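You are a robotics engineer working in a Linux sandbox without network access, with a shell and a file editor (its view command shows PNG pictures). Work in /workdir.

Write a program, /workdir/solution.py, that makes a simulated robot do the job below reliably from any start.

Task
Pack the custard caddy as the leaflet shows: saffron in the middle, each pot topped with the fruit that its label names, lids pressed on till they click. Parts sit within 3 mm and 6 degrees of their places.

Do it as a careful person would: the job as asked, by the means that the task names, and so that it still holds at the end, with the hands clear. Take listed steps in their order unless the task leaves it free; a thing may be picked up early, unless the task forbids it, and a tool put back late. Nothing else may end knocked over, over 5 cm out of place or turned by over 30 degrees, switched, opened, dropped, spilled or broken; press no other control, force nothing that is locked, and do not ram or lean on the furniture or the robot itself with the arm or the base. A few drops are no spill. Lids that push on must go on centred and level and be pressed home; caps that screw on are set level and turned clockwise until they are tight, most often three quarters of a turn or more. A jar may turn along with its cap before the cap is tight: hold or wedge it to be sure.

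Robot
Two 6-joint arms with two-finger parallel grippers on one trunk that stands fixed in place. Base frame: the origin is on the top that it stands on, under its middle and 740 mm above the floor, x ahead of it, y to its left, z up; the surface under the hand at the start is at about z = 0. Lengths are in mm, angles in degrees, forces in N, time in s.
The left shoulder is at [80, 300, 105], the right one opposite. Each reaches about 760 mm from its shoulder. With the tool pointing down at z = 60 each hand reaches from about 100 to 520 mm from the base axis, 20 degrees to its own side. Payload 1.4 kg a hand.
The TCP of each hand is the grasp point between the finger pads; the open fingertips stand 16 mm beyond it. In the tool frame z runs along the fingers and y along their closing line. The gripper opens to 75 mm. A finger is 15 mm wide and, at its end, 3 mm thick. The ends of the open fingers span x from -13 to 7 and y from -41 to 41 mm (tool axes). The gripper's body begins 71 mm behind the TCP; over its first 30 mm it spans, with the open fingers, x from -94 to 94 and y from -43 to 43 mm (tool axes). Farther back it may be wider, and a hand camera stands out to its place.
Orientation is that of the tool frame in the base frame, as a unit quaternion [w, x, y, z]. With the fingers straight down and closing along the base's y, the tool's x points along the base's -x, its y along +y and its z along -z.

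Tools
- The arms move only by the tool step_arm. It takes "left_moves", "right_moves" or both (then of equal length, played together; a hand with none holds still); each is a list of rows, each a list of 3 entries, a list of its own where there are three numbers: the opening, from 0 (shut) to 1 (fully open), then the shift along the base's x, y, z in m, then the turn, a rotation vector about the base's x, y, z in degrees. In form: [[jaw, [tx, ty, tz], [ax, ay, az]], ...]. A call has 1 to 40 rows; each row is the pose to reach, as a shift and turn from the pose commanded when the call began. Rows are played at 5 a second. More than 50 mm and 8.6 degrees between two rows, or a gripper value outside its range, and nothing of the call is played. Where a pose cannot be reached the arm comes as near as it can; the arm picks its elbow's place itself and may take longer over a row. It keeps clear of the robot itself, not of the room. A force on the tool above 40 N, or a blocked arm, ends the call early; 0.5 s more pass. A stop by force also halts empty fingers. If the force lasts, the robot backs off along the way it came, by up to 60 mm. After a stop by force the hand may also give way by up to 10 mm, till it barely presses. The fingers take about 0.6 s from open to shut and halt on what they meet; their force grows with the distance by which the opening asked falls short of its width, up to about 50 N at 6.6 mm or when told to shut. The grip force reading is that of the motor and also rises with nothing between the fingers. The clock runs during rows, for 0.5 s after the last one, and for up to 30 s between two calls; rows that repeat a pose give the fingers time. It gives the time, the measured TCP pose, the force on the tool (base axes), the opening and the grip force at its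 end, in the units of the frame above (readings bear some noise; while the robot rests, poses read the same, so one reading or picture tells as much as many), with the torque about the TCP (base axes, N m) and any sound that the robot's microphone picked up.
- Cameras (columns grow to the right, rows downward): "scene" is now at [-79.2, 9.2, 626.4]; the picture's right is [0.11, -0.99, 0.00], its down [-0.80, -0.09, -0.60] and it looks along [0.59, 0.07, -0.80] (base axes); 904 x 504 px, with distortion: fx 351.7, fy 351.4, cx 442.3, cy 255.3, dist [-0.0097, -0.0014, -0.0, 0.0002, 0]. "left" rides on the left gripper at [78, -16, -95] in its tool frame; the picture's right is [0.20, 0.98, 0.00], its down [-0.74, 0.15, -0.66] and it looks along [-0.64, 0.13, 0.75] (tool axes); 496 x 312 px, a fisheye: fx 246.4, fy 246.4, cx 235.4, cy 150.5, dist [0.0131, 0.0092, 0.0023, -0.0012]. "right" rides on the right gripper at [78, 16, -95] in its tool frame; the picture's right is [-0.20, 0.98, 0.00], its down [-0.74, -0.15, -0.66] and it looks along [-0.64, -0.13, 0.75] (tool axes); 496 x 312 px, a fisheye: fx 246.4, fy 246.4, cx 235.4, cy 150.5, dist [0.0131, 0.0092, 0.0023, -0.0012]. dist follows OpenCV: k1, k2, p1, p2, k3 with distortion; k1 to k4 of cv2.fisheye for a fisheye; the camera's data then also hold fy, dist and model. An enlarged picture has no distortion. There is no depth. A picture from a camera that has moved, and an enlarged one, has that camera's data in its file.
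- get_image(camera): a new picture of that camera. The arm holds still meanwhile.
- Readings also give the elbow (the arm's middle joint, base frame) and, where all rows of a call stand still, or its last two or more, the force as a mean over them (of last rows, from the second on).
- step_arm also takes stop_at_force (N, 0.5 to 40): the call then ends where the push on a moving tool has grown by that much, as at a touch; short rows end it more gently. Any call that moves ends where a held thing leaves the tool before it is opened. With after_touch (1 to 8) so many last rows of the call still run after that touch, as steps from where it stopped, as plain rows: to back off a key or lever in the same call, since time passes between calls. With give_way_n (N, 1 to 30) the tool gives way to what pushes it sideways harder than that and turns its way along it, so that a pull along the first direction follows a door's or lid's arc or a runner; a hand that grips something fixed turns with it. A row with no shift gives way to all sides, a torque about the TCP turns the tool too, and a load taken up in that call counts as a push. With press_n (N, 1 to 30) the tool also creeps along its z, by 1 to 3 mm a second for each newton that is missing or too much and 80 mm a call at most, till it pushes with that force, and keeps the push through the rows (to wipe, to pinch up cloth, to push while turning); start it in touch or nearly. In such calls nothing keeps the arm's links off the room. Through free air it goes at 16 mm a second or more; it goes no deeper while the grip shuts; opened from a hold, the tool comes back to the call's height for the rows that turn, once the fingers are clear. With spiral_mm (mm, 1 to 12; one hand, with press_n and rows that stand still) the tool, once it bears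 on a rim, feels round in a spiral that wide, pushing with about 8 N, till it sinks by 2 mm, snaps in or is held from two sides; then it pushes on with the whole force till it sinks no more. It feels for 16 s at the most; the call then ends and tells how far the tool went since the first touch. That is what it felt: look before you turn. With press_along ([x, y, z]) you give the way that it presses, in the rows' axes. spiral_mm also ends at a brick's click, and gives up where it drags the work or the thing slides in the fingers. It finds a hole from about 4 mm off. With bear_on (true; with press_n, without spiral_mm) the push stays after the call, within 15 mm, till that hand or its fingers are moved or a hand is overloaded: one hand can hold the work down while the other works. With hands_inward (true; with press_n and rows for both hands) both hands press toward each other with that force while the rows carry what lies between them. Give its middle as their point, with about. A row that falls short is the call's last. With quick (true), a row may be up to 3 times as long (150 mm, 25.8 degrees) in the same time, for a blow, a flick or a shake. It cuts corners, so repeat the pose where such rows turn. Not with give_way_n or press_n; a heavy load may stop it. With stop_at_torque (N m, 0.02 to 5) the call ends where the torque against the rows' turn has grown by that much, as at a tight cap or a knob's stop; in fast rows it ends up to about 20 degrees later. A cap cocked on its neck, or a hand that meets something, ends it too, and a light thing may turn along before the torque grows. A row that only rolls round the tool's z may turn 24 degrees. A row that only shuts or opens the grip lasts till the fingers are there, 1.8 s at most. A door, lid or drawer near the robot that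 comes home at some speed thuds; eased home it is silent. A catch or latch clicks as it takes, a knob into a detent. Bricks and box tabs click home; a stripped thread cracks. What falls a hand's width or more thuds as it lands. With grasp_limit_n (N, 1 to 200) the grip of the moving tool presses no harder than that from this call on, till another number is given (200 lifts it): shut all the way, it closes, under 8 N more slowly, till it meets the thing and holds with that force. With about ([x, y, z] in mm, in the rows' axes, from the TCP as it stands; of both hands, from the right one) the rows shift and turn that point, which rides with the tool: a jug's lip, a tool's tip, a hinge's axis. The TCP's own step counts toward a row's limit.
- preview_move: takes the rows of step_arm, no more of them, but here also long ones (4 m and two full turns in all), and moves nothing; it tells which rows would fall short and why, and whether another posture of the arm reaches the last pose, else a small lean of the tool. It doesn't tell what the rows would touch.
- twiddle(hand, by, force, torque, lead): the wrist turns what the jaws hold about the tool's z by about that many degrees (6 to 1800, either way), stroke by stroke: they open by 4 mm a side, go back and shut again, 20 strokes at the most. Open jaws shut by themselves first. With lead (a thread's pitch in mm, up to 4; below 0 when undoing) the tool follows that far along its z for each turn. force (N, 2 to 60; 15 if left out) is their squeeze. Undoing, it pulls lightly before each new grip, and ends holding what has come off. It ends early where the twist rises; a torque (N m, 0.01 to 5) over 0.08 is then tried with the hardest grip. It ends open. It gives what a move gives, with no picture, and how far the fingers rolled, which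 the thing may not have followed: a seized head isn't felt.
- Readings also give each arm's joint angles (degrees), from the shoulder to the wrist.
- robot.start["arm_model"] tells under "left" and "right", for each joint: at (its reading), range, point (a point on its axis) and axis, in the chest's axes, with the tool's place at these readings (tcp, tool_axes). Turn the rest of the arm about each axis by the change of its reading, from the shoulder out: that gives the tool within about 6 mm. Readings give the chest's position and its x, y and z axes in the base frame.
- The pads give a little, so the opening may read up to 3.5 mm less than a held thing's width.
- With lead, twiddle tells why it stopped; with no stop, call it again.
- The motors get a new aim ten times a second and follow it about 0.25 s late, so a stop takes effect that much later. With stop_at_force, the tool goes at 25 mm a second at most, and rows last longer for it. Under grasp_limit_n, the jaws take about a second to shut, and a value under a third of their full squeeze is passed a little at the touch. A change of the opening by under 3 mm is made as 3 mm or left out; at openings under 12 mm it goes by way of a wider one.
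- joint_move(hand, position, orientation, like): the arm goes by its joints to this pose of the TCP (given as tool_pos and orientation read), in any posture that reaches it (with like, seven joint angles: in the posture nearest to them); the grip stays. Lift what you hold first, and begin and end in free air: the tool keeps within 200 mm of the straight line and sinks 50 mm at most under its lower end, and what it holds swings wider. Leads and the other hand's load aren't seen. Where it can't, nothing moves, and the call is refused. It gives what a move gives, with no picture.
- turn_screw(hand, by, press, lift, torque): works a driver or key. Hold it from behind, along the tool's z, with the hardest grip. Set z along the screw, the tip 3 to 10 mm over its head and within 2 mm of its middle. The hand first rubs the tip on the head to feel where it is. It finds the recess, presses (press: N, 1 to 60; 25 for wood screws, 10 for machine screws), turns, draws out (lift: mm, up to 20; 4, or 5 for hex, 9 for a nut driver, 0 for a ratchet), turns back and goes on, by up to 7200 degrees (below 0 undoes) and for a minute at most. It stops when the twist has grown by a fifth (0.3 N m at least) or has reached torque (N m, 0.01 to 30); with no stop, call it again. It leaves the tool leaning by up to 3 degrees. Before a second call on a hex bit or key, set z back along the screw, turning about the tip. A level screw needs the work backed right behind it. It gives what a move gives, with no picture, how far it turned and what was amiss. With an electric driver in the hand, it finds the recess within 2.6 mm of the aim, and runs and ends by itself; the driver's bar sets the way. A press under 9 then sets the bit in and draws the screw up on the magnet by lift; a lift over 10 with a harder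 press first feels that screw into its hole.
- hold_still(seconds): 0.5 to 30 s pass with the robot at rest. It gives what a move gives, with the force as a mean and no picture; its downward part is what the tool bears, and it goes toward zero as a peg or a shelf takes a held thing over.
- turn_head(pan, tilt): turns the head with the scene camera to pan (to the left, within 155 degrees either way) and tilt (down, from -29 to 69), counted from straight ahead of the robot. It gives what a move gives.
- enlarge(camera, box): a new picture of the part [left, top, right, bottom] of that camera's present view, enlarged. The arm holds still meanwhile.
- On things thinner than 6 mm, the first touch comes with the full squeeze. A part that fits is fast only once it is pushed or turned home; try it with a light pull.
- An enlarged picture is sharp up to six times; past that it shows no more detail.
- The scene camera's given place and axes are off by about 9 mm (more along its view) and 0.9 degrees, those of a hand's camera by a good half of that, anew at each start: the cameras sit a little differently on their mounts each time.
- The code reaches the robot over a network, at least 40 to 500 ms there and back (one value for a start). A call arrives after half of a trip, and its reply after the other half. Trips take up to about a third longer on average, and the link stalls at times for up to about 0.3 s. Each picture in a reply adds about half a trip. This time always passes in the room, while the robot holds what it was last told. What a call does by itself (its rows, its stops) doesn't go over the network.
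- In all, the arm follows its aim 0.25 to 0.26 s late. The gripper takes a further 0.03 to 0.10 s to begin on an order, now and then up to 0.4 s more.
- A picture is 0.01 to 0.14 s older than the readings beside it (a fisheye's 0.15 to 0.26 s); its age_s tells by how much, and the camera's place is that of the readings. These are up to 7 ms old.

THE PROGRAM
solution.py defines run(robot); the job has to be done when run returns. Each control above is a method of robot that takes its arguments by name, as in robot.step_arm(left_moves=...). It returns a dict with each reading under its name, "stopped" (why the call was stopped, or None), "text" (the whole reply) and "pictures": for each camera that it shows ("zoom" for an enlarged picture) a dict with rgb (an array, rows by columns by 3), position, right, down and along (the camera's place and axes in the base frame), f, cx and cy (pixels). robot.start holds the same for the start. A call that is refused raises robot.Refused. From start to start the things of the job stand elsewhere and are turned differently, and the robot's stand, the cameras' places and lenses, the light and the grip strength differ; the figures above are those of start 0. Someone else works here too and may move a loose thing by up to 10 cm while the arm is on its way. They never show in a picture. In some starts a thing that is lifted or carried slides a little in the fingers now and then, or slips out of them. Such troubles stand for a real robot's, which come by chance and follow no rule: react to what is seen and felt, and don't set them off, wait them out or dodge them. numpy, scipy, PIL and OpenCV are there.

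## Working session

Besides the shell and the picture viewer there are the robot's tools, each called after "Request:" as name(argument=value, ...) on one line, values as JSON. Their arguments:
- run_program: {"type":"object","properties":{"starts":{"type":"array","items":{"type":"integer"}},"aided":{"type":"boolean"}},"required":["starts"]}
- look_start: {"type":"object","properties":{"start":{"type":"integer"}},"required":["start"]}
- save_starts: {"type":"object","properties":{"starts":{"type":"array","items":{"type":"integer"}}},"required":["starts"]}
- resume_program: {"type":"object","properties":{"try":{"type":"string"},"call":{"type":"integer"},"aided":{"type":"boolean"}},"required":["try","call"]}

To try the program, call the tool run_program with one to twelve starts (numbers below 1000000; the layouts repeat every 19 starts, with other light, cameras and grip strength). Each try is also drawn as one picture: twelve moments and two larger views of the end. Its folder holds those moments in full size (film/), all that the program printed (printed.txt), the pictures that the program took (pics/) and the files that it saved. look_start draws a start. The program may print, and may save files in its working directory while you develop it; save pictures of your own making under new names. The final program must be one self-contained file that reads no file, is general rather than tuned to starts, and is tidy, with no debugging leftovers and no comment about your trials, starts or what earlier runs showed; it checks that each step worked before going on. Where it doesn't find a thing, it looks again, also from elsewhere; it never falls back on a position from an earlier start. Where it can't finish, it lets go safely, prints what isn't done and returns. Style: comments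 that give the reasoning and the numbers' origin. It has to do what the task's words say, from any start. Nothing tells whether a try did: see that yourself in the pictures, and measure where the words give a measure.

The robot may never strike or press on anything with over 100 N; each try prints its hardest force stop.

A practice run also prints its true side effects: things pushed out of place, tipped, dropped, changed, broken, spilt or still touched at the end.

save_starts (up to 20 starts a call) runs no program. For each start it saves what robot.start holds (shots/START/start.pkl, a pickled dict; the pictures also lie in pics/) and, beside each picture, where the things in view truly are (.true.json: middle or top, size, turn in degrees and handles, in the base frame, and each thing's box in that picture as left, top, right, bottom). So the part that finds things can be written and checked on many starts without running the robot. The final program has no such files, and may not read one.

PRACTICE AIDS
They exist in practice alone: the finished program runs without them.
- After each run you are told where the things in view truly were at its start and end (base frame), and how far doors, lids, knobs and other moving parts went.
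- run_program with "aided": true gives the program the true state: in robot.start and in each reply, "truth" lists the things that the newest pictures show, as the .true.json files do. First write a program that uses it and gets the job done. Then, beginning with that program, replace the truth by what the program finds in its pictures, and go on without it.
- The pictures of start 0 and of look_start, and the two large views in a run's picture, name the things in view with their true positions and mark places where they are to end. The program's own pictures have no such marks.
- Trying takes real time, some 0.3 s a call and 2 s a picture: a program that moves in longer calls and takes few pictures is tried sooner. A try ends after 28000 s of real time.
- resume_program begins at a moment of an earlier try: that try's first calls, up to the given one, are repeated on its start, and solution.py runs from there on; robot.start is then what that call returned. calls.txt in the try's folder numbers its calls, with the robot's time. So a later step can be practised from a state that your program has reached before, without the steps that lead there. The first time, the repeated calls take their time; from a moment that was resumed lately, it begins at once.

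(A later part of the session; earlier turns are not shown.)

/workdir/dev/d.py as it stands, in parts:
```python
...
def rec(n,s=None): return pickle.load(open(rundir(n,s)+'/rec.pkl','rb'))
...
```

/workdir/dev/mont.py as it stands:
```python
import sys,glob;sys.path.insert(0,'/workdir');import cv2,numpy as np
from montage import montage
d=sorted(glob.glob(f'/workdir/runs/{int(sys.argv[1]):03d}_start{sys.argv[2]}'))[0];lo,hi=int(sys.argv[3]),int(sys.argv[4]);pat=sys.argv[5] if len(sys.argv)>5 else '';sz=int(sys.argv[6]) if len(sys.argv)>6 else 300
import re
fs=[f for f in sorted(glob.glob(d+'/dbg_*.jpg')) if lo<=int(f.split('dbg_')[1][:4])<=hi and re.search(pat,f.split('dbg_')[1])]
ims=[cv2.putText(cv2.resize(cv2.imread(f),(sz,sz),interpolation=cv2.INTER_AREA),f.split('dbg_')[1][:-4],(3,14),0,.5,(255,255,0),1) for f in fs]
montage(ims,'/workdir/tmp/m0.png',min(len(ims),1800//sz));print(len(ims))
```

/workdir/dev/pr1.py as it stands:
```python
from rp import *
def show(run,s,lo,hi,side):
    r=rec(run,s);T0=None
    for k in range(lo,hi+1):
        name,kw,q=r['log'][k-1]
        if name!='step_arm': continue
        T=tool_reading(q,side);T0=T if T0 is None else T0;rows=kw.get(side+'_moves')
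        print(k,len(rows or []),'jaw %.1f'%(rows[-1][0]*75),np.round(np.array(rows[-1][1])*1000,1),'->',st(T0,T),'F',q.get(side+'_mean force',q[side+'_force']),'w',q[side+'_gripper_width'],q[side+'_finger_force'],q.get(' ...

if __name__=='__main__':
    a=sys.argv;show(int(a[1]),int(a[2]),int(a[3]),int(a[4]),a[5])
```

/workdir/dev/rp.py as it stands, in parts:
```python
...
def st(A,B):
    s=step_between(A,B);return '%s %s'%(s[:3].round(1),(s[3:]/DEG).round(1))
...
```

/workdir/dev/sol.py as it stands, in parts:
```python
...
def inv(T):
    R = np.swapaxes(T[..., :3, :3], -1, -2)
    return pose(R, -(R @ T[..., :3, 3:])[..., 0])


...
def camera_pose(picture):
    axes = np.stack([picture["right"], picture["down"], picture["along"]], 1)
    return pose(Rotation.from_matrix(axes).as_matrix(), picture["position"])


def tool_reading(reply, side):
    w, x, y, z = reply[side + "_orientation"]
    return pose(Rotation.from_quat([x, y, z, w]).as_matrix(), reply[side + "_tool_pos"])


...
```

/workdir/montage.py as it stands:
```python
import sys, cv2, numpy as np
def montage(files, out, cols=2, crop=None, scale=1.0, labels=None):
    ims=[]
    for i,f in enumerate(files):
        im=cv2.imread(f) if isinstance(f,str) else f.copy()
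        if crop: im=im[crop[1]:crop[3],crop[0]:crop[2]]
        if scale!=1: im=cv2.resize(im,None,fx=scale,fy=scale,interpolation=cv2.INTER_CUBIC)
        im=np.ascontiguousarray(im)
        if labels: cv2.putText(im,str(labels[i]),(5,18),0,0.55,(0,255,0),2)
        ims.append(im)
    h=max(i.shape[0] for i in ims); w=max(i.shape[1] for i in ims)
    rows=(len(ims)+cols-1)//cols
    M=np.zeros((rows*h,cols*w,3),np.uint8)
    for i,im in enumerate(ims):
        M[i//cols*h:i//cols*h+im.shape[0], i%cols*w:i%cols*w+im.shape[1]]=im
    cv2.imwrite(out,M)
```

```bash
cd /workdir; cut -c1-210 runs/027_start1/trace.txt | awk '$1>50' | grep -v " way "
```

```text
52 caddy caddy sc 0.81 sh 0.89 d [ 0.6 -1.2 -0.6] [-0.   0.1 -0.1] tilt 0
54 caddy caddy sc 0.77 sh 0.93 d [-0.3  2.1  0.1] [ 0.1 -0.1  0.1] tilt 0
56 caddy caddy sc 0.79 sh 0.95 d [0.2 0.3 0. ] [ 0.  -0.  -0.1] tilt 0
56 calibrated right fingers 0.84 resid [0.5 0.3 0.7 0.6 0.8 1.1 0.8 0.5]
56 plan tin middle cost 4.2 left final (True, True, 0) lean 15 at [227. 280.  29.]
59 inspect tin sc 0.41 sh 1.00 d [-0.9  1.   1.6] [ 0.6 -0.4 -0. ] tilt 1
61 inspect tin sc 0.00 sh 1.00 d [ 0.4 -0.3  0.1] [-0. -0. -0.] tilt 1
61 TROUBLE the tin isn't where it was
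72 survey cad[303,-107,14] pot[280,162,37] pot[359,163,37] pot[167,109,35] pot[151,207,27] gra[144,-253,11] str[131,-184,14] ban[224,28,12] app[220,-308,21] lem[307,75,20] tin[307,268,29] lid[274,-582,26] lid[3
72 plan tin middle cost 3.4 left final (True, True, 0) lean 15 at [307. 268.  29.]
74 inspect tin sc 0.35 sh 1.00 d [-0.9  0.7  1. ] [-0.4 -0.1  0. ] tilt 1
76 inspect tin sc 0.53 sh 1.00 d [-0.1  0.  -0.2] [-1.4 -0.7 -0. ] tilt 1
79 inspect tin sc 0.63 sh 1.00 d [-0.3  0.2 -0.1] [1.2 1.6 0. ] tilt 1
79 before grip [-1.4 -0.4 -1.2] [-1.4 -1.1 -0.1] F [-0.1, -0.2, 0.7] w 55.9   
80 gripped w 35.1 f 16.9
82 in hand tin sc 0.53 sh 0.72 d [ 0.4 -0.2  0.2] [-0.4 -0.5  0. ] tilt 1 (0.53 0.56)
85 in hand tin sc 0.64 sh 0.70 d [-0.1 -0.4  0.2] [-0.6  0.   0. ] tilt 1 (0.64 0.65)
86 caddy caddy sc 0.76 sh 0.83 d [-0.4  0.4 -0.3] [ 0.  -0.  -0.1] tilt 0
88 in hand tin sc 0.60 sh 0.70 d [ 0.1 -0.1  0.6] [-0.7 -1.2 -0. ] tilt 1 (0.60 0.61)
89 caddy caddy sc 0.77 sh 0.82 d [ 0.1 -0.1  0. ] [-0.  -0.1  0. ] tilt 0
91 above [ 0.6 -0.6 -0.2] [-0.  -0.2  0.1] F [-0.3, -0.1, 0.1] w 35.1   
92 down [-0.4  0.7  2.8] [0.3 0.  0.2] F [0.9, -2.5, 3.1] w 35.1   
95 caddy caddy sc 0.78 sh 0.87 d [ 0.7  0.9 -0.3] [0.  0.2 0.1] tilt 0
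96 placed tin sc 0.49 sh 1.00 d [-0.6  0.1  0.1] [-0.5 -0.4 -0. ] tilt 1 (0.49 0.49) TRUE tilt 0 z [11.0, 50.0] local [ 0.  -1.5 31. ] yaw -118 seen [-0.1 -0.7 30.5] yaw 55
96 plan pot banana cost 3.8 right final (True, True, 0) lean 8 at [167. 109.  35.]
100 inspect pot sc 0.51 sh 1.00 d [-2.6 -1.5 -1.4] [-11.8   9.2  -2.6] tilt 11
103 inspect pot sc 0.44 sh 1.00 d [ 0.4 -0.4 -0.6] [ 1.2 -2.8  0.3] tilt 14
106 inspect pot sc 0.42 sh 1.00 d [ 2.9 -1.2 -1.7] [-10.   -7.4  -2.4] tilt 24
109 inspect pot sc 0.36 sh 1.00 d [-3.   1.5  1.6] [7.  5.3 1.9] tilt 17
109 TROUBLE the pot isn't where it was
121 survey cad[303,-107,14] pot[280,162,37] pot[359,163,37] pot[168,107,35] pot[151,207,27] gra[144,-253,11] str[131,-184,14] ban[224,28,12] app[220,-308,21] lem[307,75,20] lid[274,-582,26] lid[368,-508,31] lid
121 plan pot banana cost 4.0 right final (True, True, 0) lean 8 at [168. 107.  35.]
123 inspect pot sc 0.53 sh 1.00 d [-2.6  0.8 -1.7] [-3.5 10.7 -0.7] tilt 12
125 inspect pot sc 0.47 sh 1.00 d [0.7 0.3 0.3] [1.3 0.4 0.3] tilt 12
128 inspect pot sc 0.44 sh 0.99 d [-0.5  0.2 -0.3] [-0.1 -0.  -0. ] tilt 12
128 before grip [1.2 0.4 0.9] [0.1 0.2 0.1] F [0.1, 0.2, -0.2] w 75.1   
129 gripped w 55.5 f 16.1
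131 in hand pot sc 0.43 sh 0.75 d [-0.1  0.4 -0.2] [-0.5  0.1 -0.1] tilt 12 (0.43 0.50)
135 in hand pot sc 0.51 sh 0.79 d [ 0.4 -0.9 -1.3] [ 0.1 -1.2  0. ] tilt 2 (0.51 0.55)
136 caddy caddy sc 0.66 sh 0.54 d [ 1.3 -1.4 -0.2] [-0.1 -0.1 -0. ] tilt 0
138 in hand pot sc 0.56 sh 0.77 d [ 1.4 -2.  -1.2] [-2.5 -1.6  0.1] tilt 3 (0.56 0.57)
139 caddy caddy sc 0.64 sh 0.51 d [-0.   0.1  0.3] [-0.  -0.1 -0. ] tilt 0
141 above [-0.8 -0.2 -0.3] [0.3 0.  0.1] F [0.3, 0.6, -2.4] w 55.5   
142 down [ 0.8 -0.3  3.2] [-0.2 -0.3  0.1] F [0.4, 0.4, 2.3] w 55.5   
145 caddy caddy sc 0.64 sh 0.61 d [-0.5  0.6 -0.1] [-0.  -0.   0.1] tilt 0
146 placed pot sc 0.54 sh 1.00 d [-0.6 -0.4  0.1] [-0.5 -1.2 -0. ] tilt 1 (0.54 0.58) TRUE tilt 0 z [11.0, 64.0] local [50.  48.5 38. ] yaw -93 seen [50.5 49.5 37.8] yaw -105
146 plan pot grape cost 4.6 left final (True, True, 0) lean 22 at [359. 163.  37.]
150 inspect pot sc 0.42 sh 1.00 d [-0.1  1.  -0.6] [ 0.7  0.1 -0. ] tilt 1
152 inspect pot sc 0.52 sh 1.00 d [0.6 1.  0. ] [ 0.2 -0.  -0. ] tilt 1
155 inspect pot sc 0.45 sh 1.00 d [-1.2 -1.1  0.3] [-0.6  0.   0. ] tilt 1
155 before grip [ 0.3  0.7 -2.5] [ 0.5  0.1 -0.1] F [0.4, -0.1, 0.4] w 75.1   
156 gripped w 55.1 f 17.2
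158 in hand pot sc 0.49 sh 0.75 d [ 0.2 -0.1  0.3] [ 0.4 -0.4 -0. ] tilt 1 (0.49 0.50)
161 in hand pot sc 0.52 sh 0.74 d [ 0.1  0.  -0.1] [-1.8 -1.5  0. ] tilt 1 (0.52 0.46)
162 caddy caddy sc 0.74 sh 0.71 d [-0.6  1.  -0.1] [-0.1  0.3  0. ] tilt 0
164 in hand pot sc 0.54 sh 0.75 d [ 0.   0.1 -0.1] [-1.7 -1.5  0. ] tilt 0 (0.54 0.50)
165 caddy caddy sc 0.74 sh 0.69 d [ 1.1  0.9 -0.3] [0.1 0.1 0.2] tilt 0
169 above [-0.3  0.1  0.1] [ 0.2  0.1 -0.1] F [-0.8, 0.8, -2.3] w 55.1   
170 down [ 0.1 -0.2  2.1] [-0.  0.  0.] F [1.4, -2.7, 0.6] w 55.1   
173 caddy caddy sc 0.80 sh 0.65 d [-0.  -0.1 -0.2] [ 0.  -0.1 -0. ] tilt 0
174 placed pot sc 0.36 sh 1.00 d [ 1.   0.3 -0.4] [-0.5 -0.4 -0. ] tilt 1 (0.36 0.40) TRUE tilt 0 z [11.0, 64.0] local [ 49.  -50.5  38. ] yaw 144 seen [ 49.8 -49.1  37.3] yaw 55
174 TROUBLE the pot isn't in its place
185 survey cad[303,-107,14] pot[280,162,37] pot[151,207,27] gra[144,-253,11] str[131,-184,14] ban[224,28,12] app[220,-307,21] lem[307,75,20] lid[274,-582,26] lid[368,-508,31] lid[352,-425,31] lid[242,-430,31]
185 plan pot grape cost 4.6 left final (True, True, 0) lean 22 at [280. 162.  37.]
187 inspect pot sc 0.44 sh 1.00 d [-0.6  0.3  0.1] [0.8 0.4 0. ] tilt 1
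189 inspect pot sc 0.53 sh 1.00 d [ 0.5  0.7 -0.4] [0.1 0.1 0. ] tilt 1
194 inspect pot sc 0.50 sh 0.99 d [0.2 0.4 0. ] [-0.4 -0.4 -0. ] tilt 0
194 before grip [-1.4 -0.4 -2. ] [ 0.5  0.7 -0.2] F [-1.2, 0.5, 0.0] w 75.1   
195 gripped w 55.5 f 16.7
197 in hand pot sc 0.53 sh 0.76 d [-0.   0.   0.1] [ 0.2  0.2 -0. ] tilt 1 (0.53 0.53)
199 in hand pot sc 0.58 sh 0.76 d [-0.1  0.4 -0.4] [-0.2 -0.3  0. ] tilt 2 (0.58 0.58)
200 caddy caddy sc 0.73 sh 0.75 d [-1.3 -0.4 -1.3] [-0.1  0.2 -0.1] tilt 0
202 in hand pot sc 0.53 sh 0.75 d [-0.2  0.5 -0.4] [1.6 0.6 0. ] tilt 2 (0.53 0.41)
203 caddy caddy sc 0.74 sh 0.70 d [-0.9 -0.2 -1.5] [ 0.2  0.1 -0.1] tilt 0
206 above [ 24.5 -55.9   1.2] [-11.9  -4.9   0. ] F [0.6, -1.3, -0.9] w 55.5  stopped in row 8 (left hand): the arm was blocked; the commanded pose is now the measured one 
207 down [ 16.9 -39.1  26.1] [-9.9 -5.1 -1.1] F [3.8, -8.0, 3.6] w 55.5   
209 in hand pot sc 0.20 sh 0.74 d [-1.2 -3.   9.8] [-2.6 -0.2 -0.1] tilt 13 (0.09 0.20)
209 TROUBLE the pot doesn't sit in the fingers as it should
224 survey cad[303,-107,14] pot[151,207,27] gra[144,-253,11] str[131,-184,14] ban[224,28,12] app[220,-307,21] lem[307,75,20] lid[274,-582,26] lid[368,-508,31] lid[352,-425,31] lid[242,-430,31]
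224 plan pot grape cost 8.5 left final (True, True, 0) lean 15 at [151. 207.  27.]
226 inspect pot sc 0.45 sh 1.00 d [-0.3  0.5 -0.2] [-0.6 -1.2 -0. ] tilt 1
228 inspect pot sc 0.56 sh 1.00 d [ 0.3  0.  -0.4] [-0.1 -0.3 -0. ] tilt 0
232 inspect pot sc 0.56 sh 1.00 d [ 0.1 -0.1 -0.5] [-0.1  0.3  0. ] tilt 0
232 before grip [ 0.2 -0.3  1.2] [-0.3 -0.5 -0.2] F [-0.7, -0.1, 0.0] w 75.1   
233 gripped w 55.1 f 17.9
235 in hand pot sc 0.60 sh 0.79 d [-0.1  0.1  0. ] [ 0.1 -0.   0. ] tilt 1 (0.60 0.60)
238 in hand pot sc 0.58 sh 0.78 d [0.  0.2 0.2] [ 0.1 -0.7  0. ] tilt 1 (0.58 0.58)
239 caddy caddy sc 0.66 sh 0.76 d [-1.6 -0.4 -1.5] [-0.2  0.3 -0.1] tilt 0
241 in hand pot sc 0.55 sh 0.79 d [-0.1  0.4  0.1] [1.2 0.2 0. ] tilt 1 (0.55 0.55)
242 caddy caddy sc 0.67 sh 0.75 d [-1.  -0.9 -1.2] [-0.   0.1 -0.1] tilt 0
251 above [-7.7 18.4 -2.8] [ 4.5  1.8 -0.2] F [-0.4, 0.1, -2.2] w 54.8   
252 down [-1.2  1.9  4.5] [0.1 0.1 0.1] F [0.9, -0.6, 0.3] w 54.8   
255 caddy caddy sc 0.10 sh 0.67 d [0.8 1.5 3.2] [ 0.3 -0.6 -0.3] tilt 0
255 TROUBLE the caddy isn't where it was
266 survey cad[285,-62,14] pot[225,-95,41] ban[224,28,12] pot[309,-226,27] gra[144,-253,11] str[131,-184,14] app[220,-308,21] lem[308,92,20] lid[274,-582,26] lid[368,-508,31] lid[352,-425,31] lid[242,-430,31]
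266 plan pot apple cost 3.7 right final (True, True, 0) lean 8 at [225. -95.  41.]
268 inspect pot sc 0.33 sh 1.00 d [-2.2  4.2  0.1] [-1.6 -0.1 -0. ] tilt 1
268 TROUBLE the pot isn't where it was
```

```bash
cd /workdir && cut -c1-200 runs/027_start8/trace.txt | awk '$1>130' | grep -v -E " way | caddy " | head -120
```

```text
131 inspect pot sc 0.53 sh 1.00 d [ 0.4 -0.6 -0.1] [-0.1  0.2 -0. ] tilt 0
131 before grip [-0.4  0.5 -0.7] [-0.2 -0.1 -0. ] F [-0.1, -0.2, 0.8] w 74.9   
132 gripped w 55.4 f 19.0
134 in hand pot sc 0.56 sh 0.73 d [ 0.2 -0.   0.3] [ 0.1 -0.1 -0. ] tilt 1 (0.56 0.56)
136 in hand pot sc 0.58 sh 0.74 d [0.2 0.1 0.2] [-0.5  0.4  0. ] tilt 1 (0.58 0.58)
139 in hand pot sc 0.53 sh 0.74 d [0.2 0.  0.2] [-0.2  0.2  0. ] tilt 0 (0.53 0.50)
141 above [-0.6 -0.5 -0.3] [ 0.1  0.2 -0.1] F [-0.2, -0.7, -0.9] w 55.4   
142 down [-0.4  0.1  1.1] [ 0.   0.1 -0. ] F [0.1, 0.0, 0.7] w 55.4   
146 placed pot sc 0.56 sh 1.00 d [-0.  -0.4 -0.4] [ 0.1 -0.1  0. ] tilt 0 (0.56 0.56) TRUE tilt 0 z [11.0, 64.0] local [ 49.2 -51.4  38. ] yaw 86 seen [ 50.1 -50.5  37.3] yaw 20
146 plan pot strawberry cost 3.8 left final (True, True, 0) lean 15 at [338. 245.  37.]
149 inspect pot sc 0.43 sh 1.00 d [ 0.8 -1.2  0.1] [ 1.3  0.3 -0. ] tilt 1
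151 inspect pot sc 0.49 sh 1.00 d [0.6 0.4 0.4] [-0.5  0.   0. ] tilt 1
155 inspect pot sc 0.54 sh 0.99 d [0.3 0.6 0.2] [-0.1 -0.1  0. ] tilt 1
155 before grip [ 0.5 -0.7  0.4] [-0.1  0.1  0.1] F [0.6, 0.1, -0.4] w 74.9   
156 gripped w 55.4 f 18.8
158 in hand pot sc 0.57 sh 0.79 d [-0.   0.  -0.2] [ 0.5 -0.1 -0. ] tilt 1 (0.57 0.57)
160 in hand pot sc 0.56 sh 0.78 d [-0.2  0.3 -0.4] [-1.1 -1.6  0. ] tilt 2 (0.56 0.55)
163 in hand pot sc 0.55 sh 0.78 d [-0.2  0.2 -0.4] [-0.9 -1.7 -0. ] tilt 0 (0.55 0.55)
164 above [-0.   0.4 -0.9] [ 0.4 -0.1  0. ] F [-5.1, 6.4, -3.6] w 55.4   
165 down [1.6 1.4 1.8] [ 0.2 -0.3  0.2] F [0.9, -1.9, -0.8] w 55.4   
169 placed pot sc 0.44 sh 1.00 d [0.3 0.2 0.3] [-0.1  0.3 -0. ] tilt 0 (0.44 0.43) TRUE tilt 0 z [11.0, 64.0] local [-49.8 -49.6  38. ] yaw 52 seen [-49.9 -49.8  38. ] yaw -35
169 plan pot banana cost 3.8 left final (True, True, 0) lean 15 at [307. 373.  37.]
171 inspect pot sc 0.44 sh 1.00 d [1.6 1.  1.9] [ 1.  -0.2 -0. ] tilt 0
173 inspect pot sc 0.54 sh 1.00 d [ 0.3 -0.4  0. ] [0.3 0.2 0. ] tilt 1
176 inspect pot sc 0.54 sh 0.99 d [ 0.7 -0.1 -0.1] [-0.2  0.3  0. ] tilt 1
176 before grip [-0.5 -0.3 -1.3] [ 0.1 -0.2  0.1] F [-0.4, 0.2, 1.6] w 74.9   
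177 gripped w 55.0 f 19.3
179 in hand pot sc 0.58 sh 0.74 d [-0.1  0.  -0.1] [ 0.3 -0.2 -0. ] tilt 1 (0.58 0.58)
182 in hand pot sc 0.52 sh 0.74 d [-0.2  0.1 -0.2] [ 0.4  0.2 -0. ] tilt 1 (0.52 0.52)
185 in hand pot sc 0.55 sh 0.74 d [-0.2  0.1 -0.2] [0.4 0.2 0. ] tilt 0 (0.55 0.55)
188 above [ 0.3 -0.3  1.3] [ 0.  -0.1 -0.3] F [-0.3, 0.7, -2.6] w 55.0   
189 down [-0.2 -0.1  1.6] [-0.2 -0.4  0.2] F [2.0, -1.4, 1.3] w 55.0   
193 placed pot sc 0.51 sh 1.00 d [-0.4 -0.6 -0.1] [ 0.1  0.2 -0. ] tilt 0 (0.51 0.51) TRUE tilt 0 z [11.0, 64.0] local [49.9 48.6 38. ] yaw -61 seen [49.6 49.5 37.6] yaw -50
193 plan pot apple cost 3.9 left final (True, True, 0) lean 15 at [468. 147.  37.]
195 inspect pot sc 0.43 sh 1.00 d [ 0.9 -0.1  0.1] [1.5 0.2 0. ] tilt 1
197 inspect pot sc 0.50 sh 1.00 d [-0.2 -1.2  0.1] [-0.3 -0.   0. ] tilt 1
201 inspect pot sc 0.49 sh 0.98 d [ 0.3 -0.1  0.4] [-0.2 -0.2 -0. ] tilt 1
201 before grip [-0.7 -0.9 -3.4] [ 0.3  0.6 -0.1] F [-1.0, 1.7, 0.2] w 74.9   
202 gripped w 55.4 f 18.5
204 in hand pot sc 0.59 sh 0.75 d [-0.1 -0.  -0.3] [ 0.2  0.  -0. ] tilt 2 (0.59 0.59)
206 in hand pot sc 0.53 sh 0.75 d [-0.1  0.2 -0.3] [ 0.3  0.1 -0. ] tilt 0 (0.53 0.53)
209 in hand pot sc 0.51 sh 0.75 d [-0.2  0.2 -0.1] [-0.  -0.1  0. ] tilt 0 (0.51 0.51)
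211 above [-0.1  0.7  0.2] [ 0.2 -0.2 -0.3] F [-0.6, 0.7, -1.8] w 55.4   
212 down [0.8 1.2 2.2] [ 0.1 -0.1 -0.2] F [0.9, -2.0, 3.2] w 55.4   
216 placed pot sc 0.47 sh 1.00 d [0.4 0.9 0. ] [-0.1  0.7 -0. ] tilt 1 (0.47 0.48) TRUE tilt 0 z [11.0, 64.0] local [-49.1  51.4  38. ] yaw -18 seen [-49.6  50.9  37.7] yaw -35
216 plan banana banana cost 10.5 left final (True, True, 0) lean 15 at [254. 210.  13.]
218 inspect banana sc 0.90 sh 1.00 d [-0.7  1.   1.5] [-0.3  0.3 -0.2] tilt 27
220 inspect banana sc 0.82 sh 1.00 d [ 1.1 -0.9 -0.6] [-0.2  0.1 -0.1] tilt 27
225 inspect banana sc 0.70 sh 1.00 d [ 0.7 -0.  -0.3] [0.4 0.9 0.2] tilt 26
225 before grip [-2.1 -0.  -0.5] [-0.4 -0.7 -0.2] F [0.2, 0.0, 0.3] w 49.1   
226 gripped w 24.2 f 4.2
228 in hand banana sc 0.58 sh 0.61 d [-0.1 -0.3 -0.3] [ 0.  -1.1  0. ] tilt 27 (0.58 0.59)
231 in hand banana sc 0.58 sh 0.64 d [ 0.2  0.1 -0.2] [ 0.1  0.7 -0. ] tilt 1 (0.58 0.60)
234 in hand banana sc 0.59 sh 0.60 d [ 0.2  0.2 -0.2] [0.5 0.5 0. ] tilt 1 (0.59 0.61)
250 down [-1.2  0.7 -1.2] [0.2 0.2 0.1] F [1.3, -0.8, -0.1] w 24.2 4.5  
254 placed banana sc 0.78 sh 0.93 d [-1.8  1.   0. ] [0.8 0.4 0. ] tilt 1 (0.78 0.80) TRUE tilt 0 z [55.0, 71.0] local [48.9 50.7 63. ] yaw 107 seen [48.3 51.  63.2] yaw -155
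254 plan banana banana cost 11.6 left final (True, True, 3) lean 30 at [431.  17.  64.]
256 inspect banana sc 0.77 sh 1.00 d [-0.5 -1.7  0.2] [-0.5 -0.5 -0. ] tilt 0
259 inspect banana sc 0.83 sh 1.00 d [-0.7 -0.3  0. ] [-0.2  0.2  0. ] tilt 0
262 inspect banana sc 0.74 sh 1.00 d [0.4 1.9 0.4] [ 0.3  0.  -0. ] tilt 0
266 inspect banana sc 0.81 sh 1.00 d [ 0.1 -0.1 -0. ] [-0.   0.3  0. ] tilt 0
266 before grip [-0.6  0.3  2. ] [ 0.1 -0.2  0.1] F [-2.7, -1.4, 2.0] w 36.7   
267 gripped w 24.6 f 3.5
269 in hand banana sc 0.74 sh 0.73 d [0.7 0.7 1. ] [ 0.5  0.1 -0. ] tilt 1 (0.74 0.73)
271 in hand banana sc 0.80 sh 0.74 d [0.4 0.9 1. ] [-0.   0.2 -0. ] tilt 1 (0.80 0.80)
274 in hand banana sc 0.80 sh 0.73 d [0.4 0.8 1. ] [-0.1  0.2  0. ] tilt 0 (0.80 0.80)
280 down [ 0.4 -0.7  0.2] [ 0.1  0.  -0. ] F [-1.3, -0.5, -1.0] w 24.6 1.5  
284 placed banana sc 0.79 sh 1.00 d [2.3 0.5 0.2] [0. 0. 0.] tilt 0 (0.79 0.81) TRUE tilt 0 z [55.0, 71.0] local [52.9 49.6 63. ] yaw 121 seen [52.3 50.5 63.4] yaw -140
284 plan banana banana cost 12.4 right final (True, True, 2) lean 30 at [436.  14.  63.]
286 inspect banana sc 0.84 sh 1.00 d [-1.4  1.   0.2] [-0.5 -0.6  0. ] tilt 1
288 inspect banana sc 0.78 sh 1.00 d [ 0.7 -1.   0.1] [0.8 0.3 0. ] tilt 0
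290 inspect banana sc 0.85 sh 1.00 d [-1.2  0.9  0.1] [-0.5 -0.1 -0. ] tilt 1
293 inspect banana sc 0.86 sh 1.00 d [ 1.9 -1.5 -0. ] [0.4 0.4 0. ] tilt 0
301 inspect banana sc 0.89 sh 1.00 d [-1.2  1.7 -0.2] [-0.3  0.1 -0. ] tilt 0
310 inspect banana sc 0.89 sh 1.00 d [-1.   0.8 -0.5] [-0.1  0.2 -0. ] tilt 0
320 inspect banana sc 0.88 sh 1.00 d [-1.   0.5 -0.6] [-0.1  0.2 -0. ] tilt 1
330 inspect banana sc 0.87 sh 1.00 d [-1.2  0.  -0.6] [-0.2  0.2 -0. ] tilt 1
330 before grip [3.  0.5 2.4] [ 0.4 -0.7 -0. ] F [2.2, -4.9, 12.1] w 37.8   
331 gripped w 37.8 f 2.0
332 TROUBLE the fingers missed the banana
343 survey cad[383,-38,14] ban[430,18,62] gra[521,-422,11] str[310,-244,24] app[433,-395,21] lem[383,154,20] lid[222,-198,21] lid[307,-429,31] lid[415,-324,31] lid[338,-330,31]
343 plan banana banana cost 12.9 left final (True, True, 4) lean 22 at [430.  18.  62.]
346 inspect banana sc 0.21 sh 1.00 d [2.7 0.5 0.1] [-0.1  0.1  0. ] tilt 1
346 TROUBLE the banana isn't where it was
357 survey cad[383,-38,14] str[309,-243,24] gra[521,-423,11] app[433,-395,21] lem[384,154,20] lid[222,-198,21] lid[307,-429,31] lid[415,-324,31] lid[338,-330,31]
357 TROUBLE no banana is in sight
366 survey cad[383,-38,14] str[309,-243,24] gra[521,-422,11] app[433,-395,21] lem[384,154,20] lid[222,-198,21] lid[307,-429,31] lid[415,-324,31] lid[338,-330,31]
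366 TROUBLE no banana is in sight
375 survey cad[383,-38,14] str[309,-243,24] gra[521,-423,11] app[433,-395,21] lem[384,154,20] lid[222,-198,21] lid[307,-429,31] lid[415,-324,31] lid[338,-330,31]
375 TROUBLE no banana is in sight
```

```bash
cd /workdir/dev && python3 pr3.py 27 8 234 252 left | cut -c1-150; echo; python3 pr3.py 27 8 274 282 left | cut -c1-150; python3 pr1.py 27 8 277 283 left; python3 mont.py 27 8 225 346 banana 256; grep -h -E "placed (banana|grape|apple|straw)" ../runs/027_start[2346]/trace.txt -B4 | grep -E "placed|down" | cut -c1-210
```

```text
234 enlarge in hand est [ 0.5 -0.3 74.7] true [ 1.  1. 73.] diff [ 0.5  1.3 -1.7] q [-47.22  34.61 -18.34  72.74  13.68 108.13]
235 enlarge caddy est [ 0.4 -0.  73.9] true [ 1.  1. 73.] diff [ 0.6  1.  -0.9] q [-47.22  34.61 -18.34  72.74  13.68 108.13]
236 step_arm  est [ 2.1 -1.  69.1] true [ 0.  0. 69.] diff [-2.1  1.  -0.1] q [-47.    33.7  -15.7   70.04  13.26 108.1 ]
237 step_arm  est [-0.3  0.2 68. ] true [-1.  2. 68.] diff [-0.7  1.8  0. ] q [-47.11  33.75 -15.6   70.57  13.25 108.15]
238 enlarge caddy est [-2.   0.7 68.1] true [-1.  2. 68.] diff [ 1.   1.3 -0.1] q [-47.11  33.75 -15.6   70.57  13.25 108.15]
239 step_arm  est [ 2.9 -4.  69.9] true [ 2. -2. 70.] diff [-0.9  2.   0.1] q [-47.24  34.12 -16.35  70.08  13.66 107.99]
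240 step_arm  est [ 0.6 -0.8 66. ] true [-1.  0. 66.] diff [-1.6  0.8 -0. ] q [-47.05  34.09 -15.65  70.17  13.29 107.64]
241 step_arm  est [-0.5 -0.2 68.4] true [-1.  2. 68.] diff [-0.5  2.2 -0.4] q [-47.15  33.62 -15.37  70.35  13.44 108.25]
242 enlarge caddy est [-1.9  0.6 68.1] true [-1.  2. 68.] diff [ 0.9  1.4 -0.1] q [-47.15  33.62 -15.37  70.35  13.44 108.25]
243 step_arm  est [ 2.7 -2.4 70.8] true [ 1. -1. 71.] diff [-1.7  1.4  0.2] q [-47.09  33.97 -16.43  70.49  13.52 108.13]
244 step_arm  est [-0.1 -0.  66.6] true [-1.  2. 66.] diff [-0.9  2.  -0.6] q [-47.16  33.91 -15.47  70.32  13.51 107.74]
245 enlarge caddy est [-1.8  0.7 66.7] true [-1.  2. 66.] diff [ 0.8  1.3 -0.7] q [-47.16  33.91 -15.47  70.32  13.51 107.74]
246 step_arm  est [ 3.5 -3.  69.8] true [ 2. -2. 69.] diff [-1.5  1.  -0.8] q [-47.02  34.49 -17.04  70.76  13.47 107.83]
247 step_arm  est [ 0.5 -0.9 66. ] true [-1.  1. 66.] diff [-1.5  1.9 -0. ] q [-47.12  34.23 -15.85  70.49  13.46 108.14]
248 step_arm  est [-0.2 -1.3 67. ] true [-1.  1. 66.] diff [-0.8  2.3 -1. ] q [-47.2   34.12 -15.92  70.61  13.41 107.8 ]
249 step_arm  est [ 0.6 -0.  66.5] true [-1.  1. 66.] diff [-1.6  1.  -0.5] q [-47.04  34.17 -15.88  70.59  13.47 107.85]
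250 enlarge caddy est [-1.3  0.4 66.4] true [-1.  1. 66.] diff [ 0.3  0.6 -0.4] q [-47.04  34.17 -15.88  70.59  13.47 107.85]
251 step_arm  est [-0.8  0.2 66.2] true [-2.  2. 63.] diff [-1.2  1.8 -3.2] q [-46.97  34.11 -15.84  70.87  13.23 108.  ]
252 step_arm  est [  2.5  -1.4 111.9] true [-1.  2. 63.] diff [ -3.5   3.4 -48.9] q [-46.78  33.7  -25.37  79.46  13.39 108.12]

274 enlarge in hand est [-0.2 -0.6 74.8] true [ 3.  2. 73.] diff [ 3.2  2.6 -1.8] q [ 20.38 -25.04 -10.73  80.19   0.05   0.03]
275 enlarge caddy est [-0.1 -0.4 74.8] true [ 3.  2. 73.] diff [ 3.1  2.4 -1.8] q [ 20.38 -25.04 -10.73  80.19   0.05   0.03]
276 step_arm  est [-47.2 355.  331.3] true [ 2.  1. 63.] diff [  49.2 -354.  -268.3] q [ 20.42 -25.02 -10.78  80.23   0.07  -0.05]
277 step_arm  est [-47.2 354.9 331.3] true [ 3.  1. 63.] diff [  50.2 -353.9 -268.3] q [ 20.4  -25.04 -10.77  80.22   0.04   0.04]
278 enlarge caddy est [ 0.1 -1.2 64.9] true [ 3.  1. 63.] diff [ 2.9  2.2 -1.9] q [ 20.4  -25.04 -10.77  80.22   0.04   0.04]
279 step_arm  est [-47.5 354.9 331.7] true [ 3.  1. 63.] diff [  50.5 -353.9 -268.7] q [ 20.4  -25.04 -10.77  80.22   0.04   0.04]
280 enlarge caddy est [ 0.5 -0.8 64.8] true [ 3.  1. 63.] diff [ 2.5  1.8 -1.8] q [ 20.4  -25.04 -10.77  80.22   0.04   0.04]
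281 step_arm  est [-47.2 354.5 331.6] true [ 3.  1. 63.] diff [  50.2 -353.5 -268.6] q [ 20.4  -25.04 -10.77  80.22   0.04   0.04]
282 step_arm  est [-47.2 354.5 331.6] true [ 3.  1. 63.] diff [  50.2 -353.5 -268.6] q [ 20.4  -25.04 -10.77  80.22   0.04   0.04]
22
234 down [ 0.1 -0.3 -0.6] [-0.2 -0.  -0.1] F [-0.3, 1.2, 0.5] w 35.4 5.5  
238 placed apple sc 0.87 sh 1.00 d [ 1.5 -0.5  0.1] [-0.   0.3 -0.5] tilt 0 (0.87 0.88) TRUE tilt 0 z [55.0, 77.0] local [-49.1  51.4  66. ] yaw -1 seen [-49.4  51.5  66. ] yaw -1
263 down [ 0.6  0.5 -1.4] [-0.2  0.1  0.1] F [-0.4, 0.7, 0.3] w 29.0 2.5  
267 placed strawberry sc 0.70 sh 1.00 d [ 0.  -0.3  0. ] [ 0.   0.  -0.1] tilt 0 (0.70 0.71) TRUE tilt 0 z [55.0, 84.0] local [-51.8 -49.6  69. ] yaw 90 seen [-49.7 -49.6  69.3] yaw 90
288 down [-1.  -0.5  0.2] [-0.1  0.1 -0.2] F [1.2, -1.8, 0.6] w 26.1 1.5  
292 placed banana sc 0.79 sh 1.00 d [ 0.2 -1.5  0.2] [ 0.2 -0.1  0. ] tilt 0 (0.79 0.79) TRUE tilt 0 z [55.0, 71.0] local [51.9 49.6 63. ] yaw -133 seen [51.5 50.1 63.3] yaw 40
320 down [-0.8  0.4 -0. ] [-0.2  0.  -0.1] F [-0.9, -0.9, -0.4] w 21.5 4.0  
324 placed grape sc 0.71 sh 0.94 d [ 7.3 -7.2  2.5] [ 0.   0.  20.8] tilt 0 (0.24 0.71) TRUE tilt 76 z [48.0, 84.0] local [ 58.3 -43.5  66. ] yaw -37 seen [ 57.3 -42.7  68.7] yaw 141
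348 down [-0.2  0.3 -0.2] [ 0.   0.1 -0.2] F [-0.5, -1.3, -1.5] w 21.8 1.0  
352 placed grape sc 0.67 sh 1.00 d [-1.5  0.8 -0. ] [0.  0.  3.7] tilt 0 (0.67 0.71) TRUE tilt 74 z [47.0, 84.0] local [ 48.2 -51.3  66. ] yaw -20 seen [ 49.1 -51.5  66.2] yaw 159
230 down [-0.2  0.  -1.3] [ 0.1  0.1 -0.1] F [0.5, -1.3, 0.0] w 35.5 5.5  
234 placed apple sc 0.87 sh 1.00 d [-0.6  0.5  0.1] [ 0.3  0.7 -0.8] tilt 1 (0.87 0.86) TRUE tilt 0 z [55.0, 77.0] local [-49.9  48.6  66. ] yaw 0 seen [-50.5  49.4  66. ] yaw -1
259 down [-0.3  0.7  0.8] [ 0.2 -0.   0.3] F [0.8, 1.1, -0.9] w 28.9 1.5  
263 placed strawberry sc 0.76 sh 1.00 d [-0.4  0.7  0. ] [ 0.   0.  -8.8] tilt 0 (0.76 0.76) TRUE tilt 0 z [55.0, 84.0] local [-48.2 -51.3  69. ] yaw -44 seen [-50.7 -50.1  69.3] yaw 82
286 down [-0.5 -0.1  0.7] [-0.   0.   0.1] F [0.7, -0.6, 0.7] w 24.6 3.5  
290 placed banana sc 0.82 sh 1.00 d [-0.5  0.2  0.1] [ 0.3  0.1 -0. ] tilt 0 (0.82 0.82) TRUE tilt 0 z [55.0, 71.0] local [50.1 49.4 63. ] yaw 157 seen [49.8 49.5 63.2] yaw 60
328 down [ 1.1 -0.1 -0. ] [-0.   0.2 -0. ] F [0.1, -0.8, -1.0] w 21.4 1.0  
332 placed grape sc 0.88 sh 1.00 d [ 1.6 -0.5 -0. ] [0.  0.  0.6] tilt 0 (0.88 0.88) TRUE tilt 0 z [55.0, 77.0] local [ 50.8 -47.6  66. ] yaw -109 seen [ 50.4 -48.4  66.2] yaw -104
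236 down [ 0.3 -0.5 -0.2] [ 0.1  0.  -0.2] F [-0.8, -0.4, -0.3] w 24.2 6.0  
240 placed banana sc 0.75 sh 1.00 d [3.  0.5 0.2] [-0.2 -0.4 -0. ] tilt 0 (0.75 0.78) TRUE tilt 0 z [55.0, 71.0] local [50.2 53.2 63. ] yaw -14 seen [49.4 52.9 63.3] yaw 40
262 down [-0.6 -0.6 -1.2] [0.1 0.2 0.1] F [-1.0, -1.4, 0.3] w 24.4 1.5  
266 placed banana sc 0.75 sh 1.00 d [ 0.1 -0.2  0.1] [-0.1  0.   0. ] tilt 0 (0.75 0.76) TRUE tilt 0 z [55.0, 71.0] local [51.3 50.3 63. ] yaw 16 seen [50.2 50.1 63.2] yaw 70
307 down [-1.  -0.4 -0.5] [-0.   0.3  0. ] F [0.2, 1.2, 0.3] w 29.4 1.5  
311 placed strawberry sc 0.74 sh 1.00 d [-1.1 -0.6  0. ] [ 0.   0.  -5.1] tilt 0 (0.74 0.72) TRUE tilt 0 z [55.0, 84.0] local [-49.6 -50.2  69. ] yaw 92 seen [-49.4 -50.7  69.3] yaw 85
331 down [-0.4 -0.3  0.9] [-0.2  0.1  0.1] F [0.3, 0.1, 0.1] w 22.1 3.0  
335 placed grape sc 0.86 sh 1.00 d [-0. -1.  0.] [  0.    0.  -12.2] tilt 0 (0.86 0.88) TRUE tilt 0 z [55.0, 77.0] local [ 51.5 -49.9  66. ] yaw -109 seen [ 51.  -50.   66.2] yaw -112
227 down [-0.9  0.  -1.1] [-0.   0.3  0. ] F [-1.6, 1.4, -1.6] w 24.1 3.5  
231 placed banana sc 0.65 sh 1.00 d [-1.3  0.1  0.1] [ 0.1 -0.3  0. ] tilt 0 (0.65 0.59) TRUE tilt 180 z [55.0, 71.0] local [49.6 48.6 63. ] yaw -121 seen [49.8 48.7 63.2] yaw -15
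255 down [-0.5 -0.4 -0.7] [0.2 0.5 0. ] F [-0.3, 0.0, -1.4] w 29.4 5.0  
259 placed strawberry sc 0.74 sh 1.00 d [-0.5 -0.   0. ] [0.  0.  0.7] tilt 0 (0.74 0.74) TRUE tilt 0 z [55.0, 84.0] local [-51.3 -50.4  69. ] yaw 99 seen [-50.  -50.1  69.4] yaw 91
280 down [-0.5 -0.3 -0.7] [-0.2 -0.2  0.2] F [1.1, -0.8, 1.1] w 22.1 1.0  
284 placed grape sc 0.96 sh 1.00 d [-0.2 -0.5  0.1] [0.  0.  0.3] tilt 0 (0.96 0.97) TRUE tilt 0 z [55.0, 77.0] local [ 50.2 -51.   66. ] yaw -72 seen [ 50.5 -50.3  66.3] yaw 116Traceback (most recent call last):
  File "/workdir/dev/pr1.py", line 11, in <module>
    a=sys.argv;show(int(a[1]),int(a[2]),int(a[3]),int(a[4]),a[5])
               ~~~~^^^^^^^^^^^^^^^^^^^^^^^^^^^^^^^^^^^^^^^^^^^^^^
  File "/workdir/dev/pr1.py", line 8, in show
    print(k,len(rows or []),'jaw %.1f'%(rows[-1][0]*75),np.round(np.array(rows[-1][1])*1000,1),'->',st(T0,T),'F',q.get(side+'_mean force',q[side+'_force']),'w',q[side+'_gripper_width'],q[side+'_finger_force'],q.get('heard',''),q['stopped'] or '')
                                        ~~~~^^^^
TypeError: 'NoneType' object is not subscriptable
```

```bash
cd /workdir/dev && awk '$1>=231 && $1<=284' ../runs/027_start8/trace.txt | cut -c1-110; python3 - <<'EOF'
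from rp import *
r=rec(27,8);side='left';gm,e=r['models'][side]
for k in range(233,253):
    n,kw,q=r['log'][k-1]
    if n=='step_arm': T=tool_reading(q,side);print(k,'step',T[:3,3],np.round(np.array(kw[side+'_moves'][-1][1])*1000,1),q['t'])
    else:
        p=q['pictures']['zoom'];C=camera_pose(p)@inv(gm);print(k,'  pic',C[:3,3].round(1),st(T,C),p.get('age_s'))
print(p)
EOF
python3 pr3.py 27 8 274 282 right | cut -c1-150
```

```text
231 in hand banana sc 0.58 sh 0.64 d [ 0.2  0.1 -0.2] [ 0.1  0.7 -0. ] tilt 1 (0.58 0.60)
232 caddy caddy sc 0.75 sh 0.27 d [-1.7  1.3  0.2] [ 0.2  0.  -0.2] tilt 0
234 in hand banana sc 0.59 sh 0.60 d [ 0.2  0.2 -0.2] [0.5 0.5 0. ] tilt 1 (0.59 0.61)
235 caddy caddy sc 0.77 sh 0.25 d [ 0.3 -0.1  0.6] [-0. -0.  0.] tilt 0
238 caddy caddy sc 0.76 sh 0.26 d [ 0.5  0.4 -0.4] [ 0.2 -0.1  0.1] tilt 0
242 caddy caddy sc 0.75 sh 0.26 d [-0.2 -0.   0.2] [-0. -0. -0.] tilt 0
245 caddy caddy sc 0.77 sh 0.26 d [ 0.3  0.1 -0. ] [0.  0.1 0.1] tilt 0
250 caddy caddy sc 0.76 sh 0.26 d [0.5 0.5 0.1] [-0.  -0.1  0.1] tilt 0
250 down [-1.2  0.7 -1.2] [0.2 0.2 0.1] F [1.3, -0.8, -0.1] w 24.2 4.5  
253 caddy caddy sc 0.75 sh 0.30 d [ 0.1  0.9 -0.2] [ 0.1 -0.   0. ] tilt 0
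254 placed banana sc 0.78 sh 0.93 d [-1.8  1.   0. ] [0.8 0.4 0. ] tilt 1 (0.78 0.80) TRUE tilt 0 z [55.0, 71.
254 plan banana banana cost 11.6 left final (True, True, 3) lean 30 at [431.  17.  64.]
256 inspect banana sc 0.77 sh 1.00 d [-0.5 -1.7  0.2] [-0.5 -0.5 -0. ] tilt 0
259 inspect banana sc 0.83 sh 1.00 d [-0.7 -0.3  0. ] [-0.2  0.2  0. ] tilt 0
261 caddy caddy sc 0.85 sh 0.36 d [ 0.8 -3.4 -0.4] [-0.4  0.1 -0.3] tilt 0
262 inspect banana sc 0.74 sh 1.00 d [0.4 1.9 0.4] [ 0.3  0.  -0. ] tilt 0
266 inspect banana sc 0.81 sh 1.00 d [ 0.1 -0.1 -0. ] [-0.   0.3  0. ] tilt 0
266 before grip [-0.6  0.3  2. ] [ 0.1 -0.2  0.1] F [-2.7, -1.4, 2.0] w 36.7   
267 gripped w 24.6 f 3.5
269 in hand banana sc 0.74 sh 0.73 d [0.7 0.7 1. ] [ 0.5  0.1 -0. ] tilt 1 (0.74 0.73)
271 in hand banana sc 0.80 sh 0.74 d [0.4 0.9 1. ] [-0.   0.2 -0. ] tilt 1 (0.80 0.80)
272 caddy caddy sc 0.89 sh 0.28 d [0.1 0.3 0.4] [0. 0. 0.] tilt 0
274 in hand banana sc 0.80 sh 0.73 d [0.4 0.8 1. ] [-0.1  0.2  0. ] tilt 0 (0.80 0.80)
275 caddy caddy sc 0.92 sh 0.26 d [-0.1 -0.1 -0. ] [ 0.   0.1 -0. ] tilt 0
278 caddy caddy sc 0.92 sh 0.23 d [ 0.3  0.  -0.3] [-0.1  0.   0. ] tilt 0
280 caddy caddy sc 0.91 sh 0.22 d [-0.3  0.4  0. ] [ 0.1 -0.   0. ] tilt 0
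280 down [ 0.4 -0.7  0.2] [ 0.1  0.  -0. ] F [-1.3, -0.5, -1.0] w 24.6 1.5  
283 caddy caddy sc 0.89 sh 0.28 d [ 0.1 -0.4  0.1] [-0. -0. -0.] tilt 0
284 placed banana sc 0.79 sh 1.00 d [2.3 0.5 0.2] [0. 0. 0.] tilt 0 (0.79 0.81) TRUE tilt 0 z [55.0, 71.0] loc
284 plan banana banana cost 12.4 right final (True, True, 2) lean 30 at [436.  14.  63.]
233 step [417.2  31.7  85.7] [ -0.4  -0.1 -10.8] 358.4
234   pic [415.7  32.9  85.5] [-1.5  1.2 -0.2] [0.3 0.2 0.1] 0.211
235   pic [415.9  33.2  85.3] [-1.3  1.5 -0.4] [0.3 0.2 0.1] 0.228
236 step [417.4  32.4  80.2] [-0.1  0.8 -6. ] 359.9
237 step [415.1  33.5  79.2] [-2.8  0.9 -4.7] 361.1
238   pic [413.8  34.5  79.2] [-1.3  1.  -0. ] [0.2 0.1 0. ] 0.234
239 step [418.6  29.9  80.8] [ 5.6 -3.4  2. ] 362.5
240 step [416.4  33.1  77.1] [-3.3  4.   1.1] 363.6
241 step [415.3  33.6  79.4] [-0.5 -0.6  2.7] 364.8
242   pic [413.8  34.4  79.4] [-1.5  0.8 -0. ] [0.1 0.2 0.1] 0.223
243 step [418.3  31.4  81.9] [ 3.5 -1.1 -2.9] 366.1
244 step [415.5  33.7  77.9] [-3.5  1.5 -0.9] 367.3
245   pic [414.1  34.7  77.9] [-1.4  1.   0. ] [0.1 0.2 0.1] 0.229
246 step [419.3  31.   80.8] [ 4.3 -1.6  0.3] 368.6
247 step [416.3  33.   77.2] [-3.7  0.8  0.2] 369.8
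248 step [415.6  32.7  78.2] [-0.4  0.9  1.9] 371.0
249 step [416.4  33.9  77.7] [0.5 1.5 0.4] 372.1
250   pic [415.   34.9  77.8] [-1.4  1.   0.1] [0.1 0.2 0.1] 0.234
251 step [415.5  34.7  77.6] [0. 0. 0.] 373.9
252 step [419.   33.6 123. ] [ 2.7 -1.4 39.6] 376.1
{'position': array([460.4,  67.2, 188.8]), 'right': array([ 0.602, -0.798, -0.006]), 'down': array([-0.706, -0.536,  0.463]), 'along': array([-0.373, -0.275, -0.886]), 'f': 280.5, 'cx': 221.7, 'cy': 257.1, 'age_s': 0.234, 'n': 250}
274 enlarge in hand est [-0.2 -0.6 74.8] true [ 3.  2. 73.] diff [ 3.2  2.6 -1.8] q [ 41.93  35.15 -23.43  55.29   0.47  -1.94]
275 enlarge caddy est [-0.1 -0.4 74.8] true [ 3.  2. 73.] diff [ 3.1  2.4 -1.8] q [ 41.93  35.15 -23.43  55.29   0.47  -1.94]
276 step_arm  est [-1.7 -0.  64.9] true [ 2.  1. 63.] diff [ 3.7  1.  -1.9] q [ 42.05  34.97 -20.92  53.05   0.45  -1.72]
277 step_arm  est [ 0.1 -0.9 64.6] true [ 3.  1. 63.] diff [ 2.9  1.9 -1.6] q [ 41.77  35.14 -21.1   53.03   0.63  -1.81]
278 enlarge caddy est [ 0.1 -1.2 64.9] true [ 3.  1. 63.] diff [ 2.9  2.2 -1.9] q [ 41.77  35.14 -21.1   53.03   0.63  -1.81]
279 step_arm  est [ 0.  -0.2 65. ] true [ 3.  1. 63.] diff [ 3.   1.2 -2. ] q [ 41.81  35.42 -21.59  53.35   0.66  -1.77]
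280 enlarge caddy est [ 0.5 -0.8 64.8] true [ 3.  1. 63.] diff [ 2.5  1.8 -1.8] q [ 41.81  35.42 -21.59  53.35   0.66  -1.77]
281 step_arm  est [ 0.9  0.3 64.2] true [ 3.  1. 63.] diff [ 2.1  0.7 -1.2] q [ 41.96  35.65 -21.79  53.28   0.38  -1.83]
282 step_arm  est [  1.5  -1.1 103. ] true [ 3.  1. 63.] diff [  1.5   2.1 -40. ] q [ 41.74  36.38 -31.81  62.62   0.33  -1.91]
```

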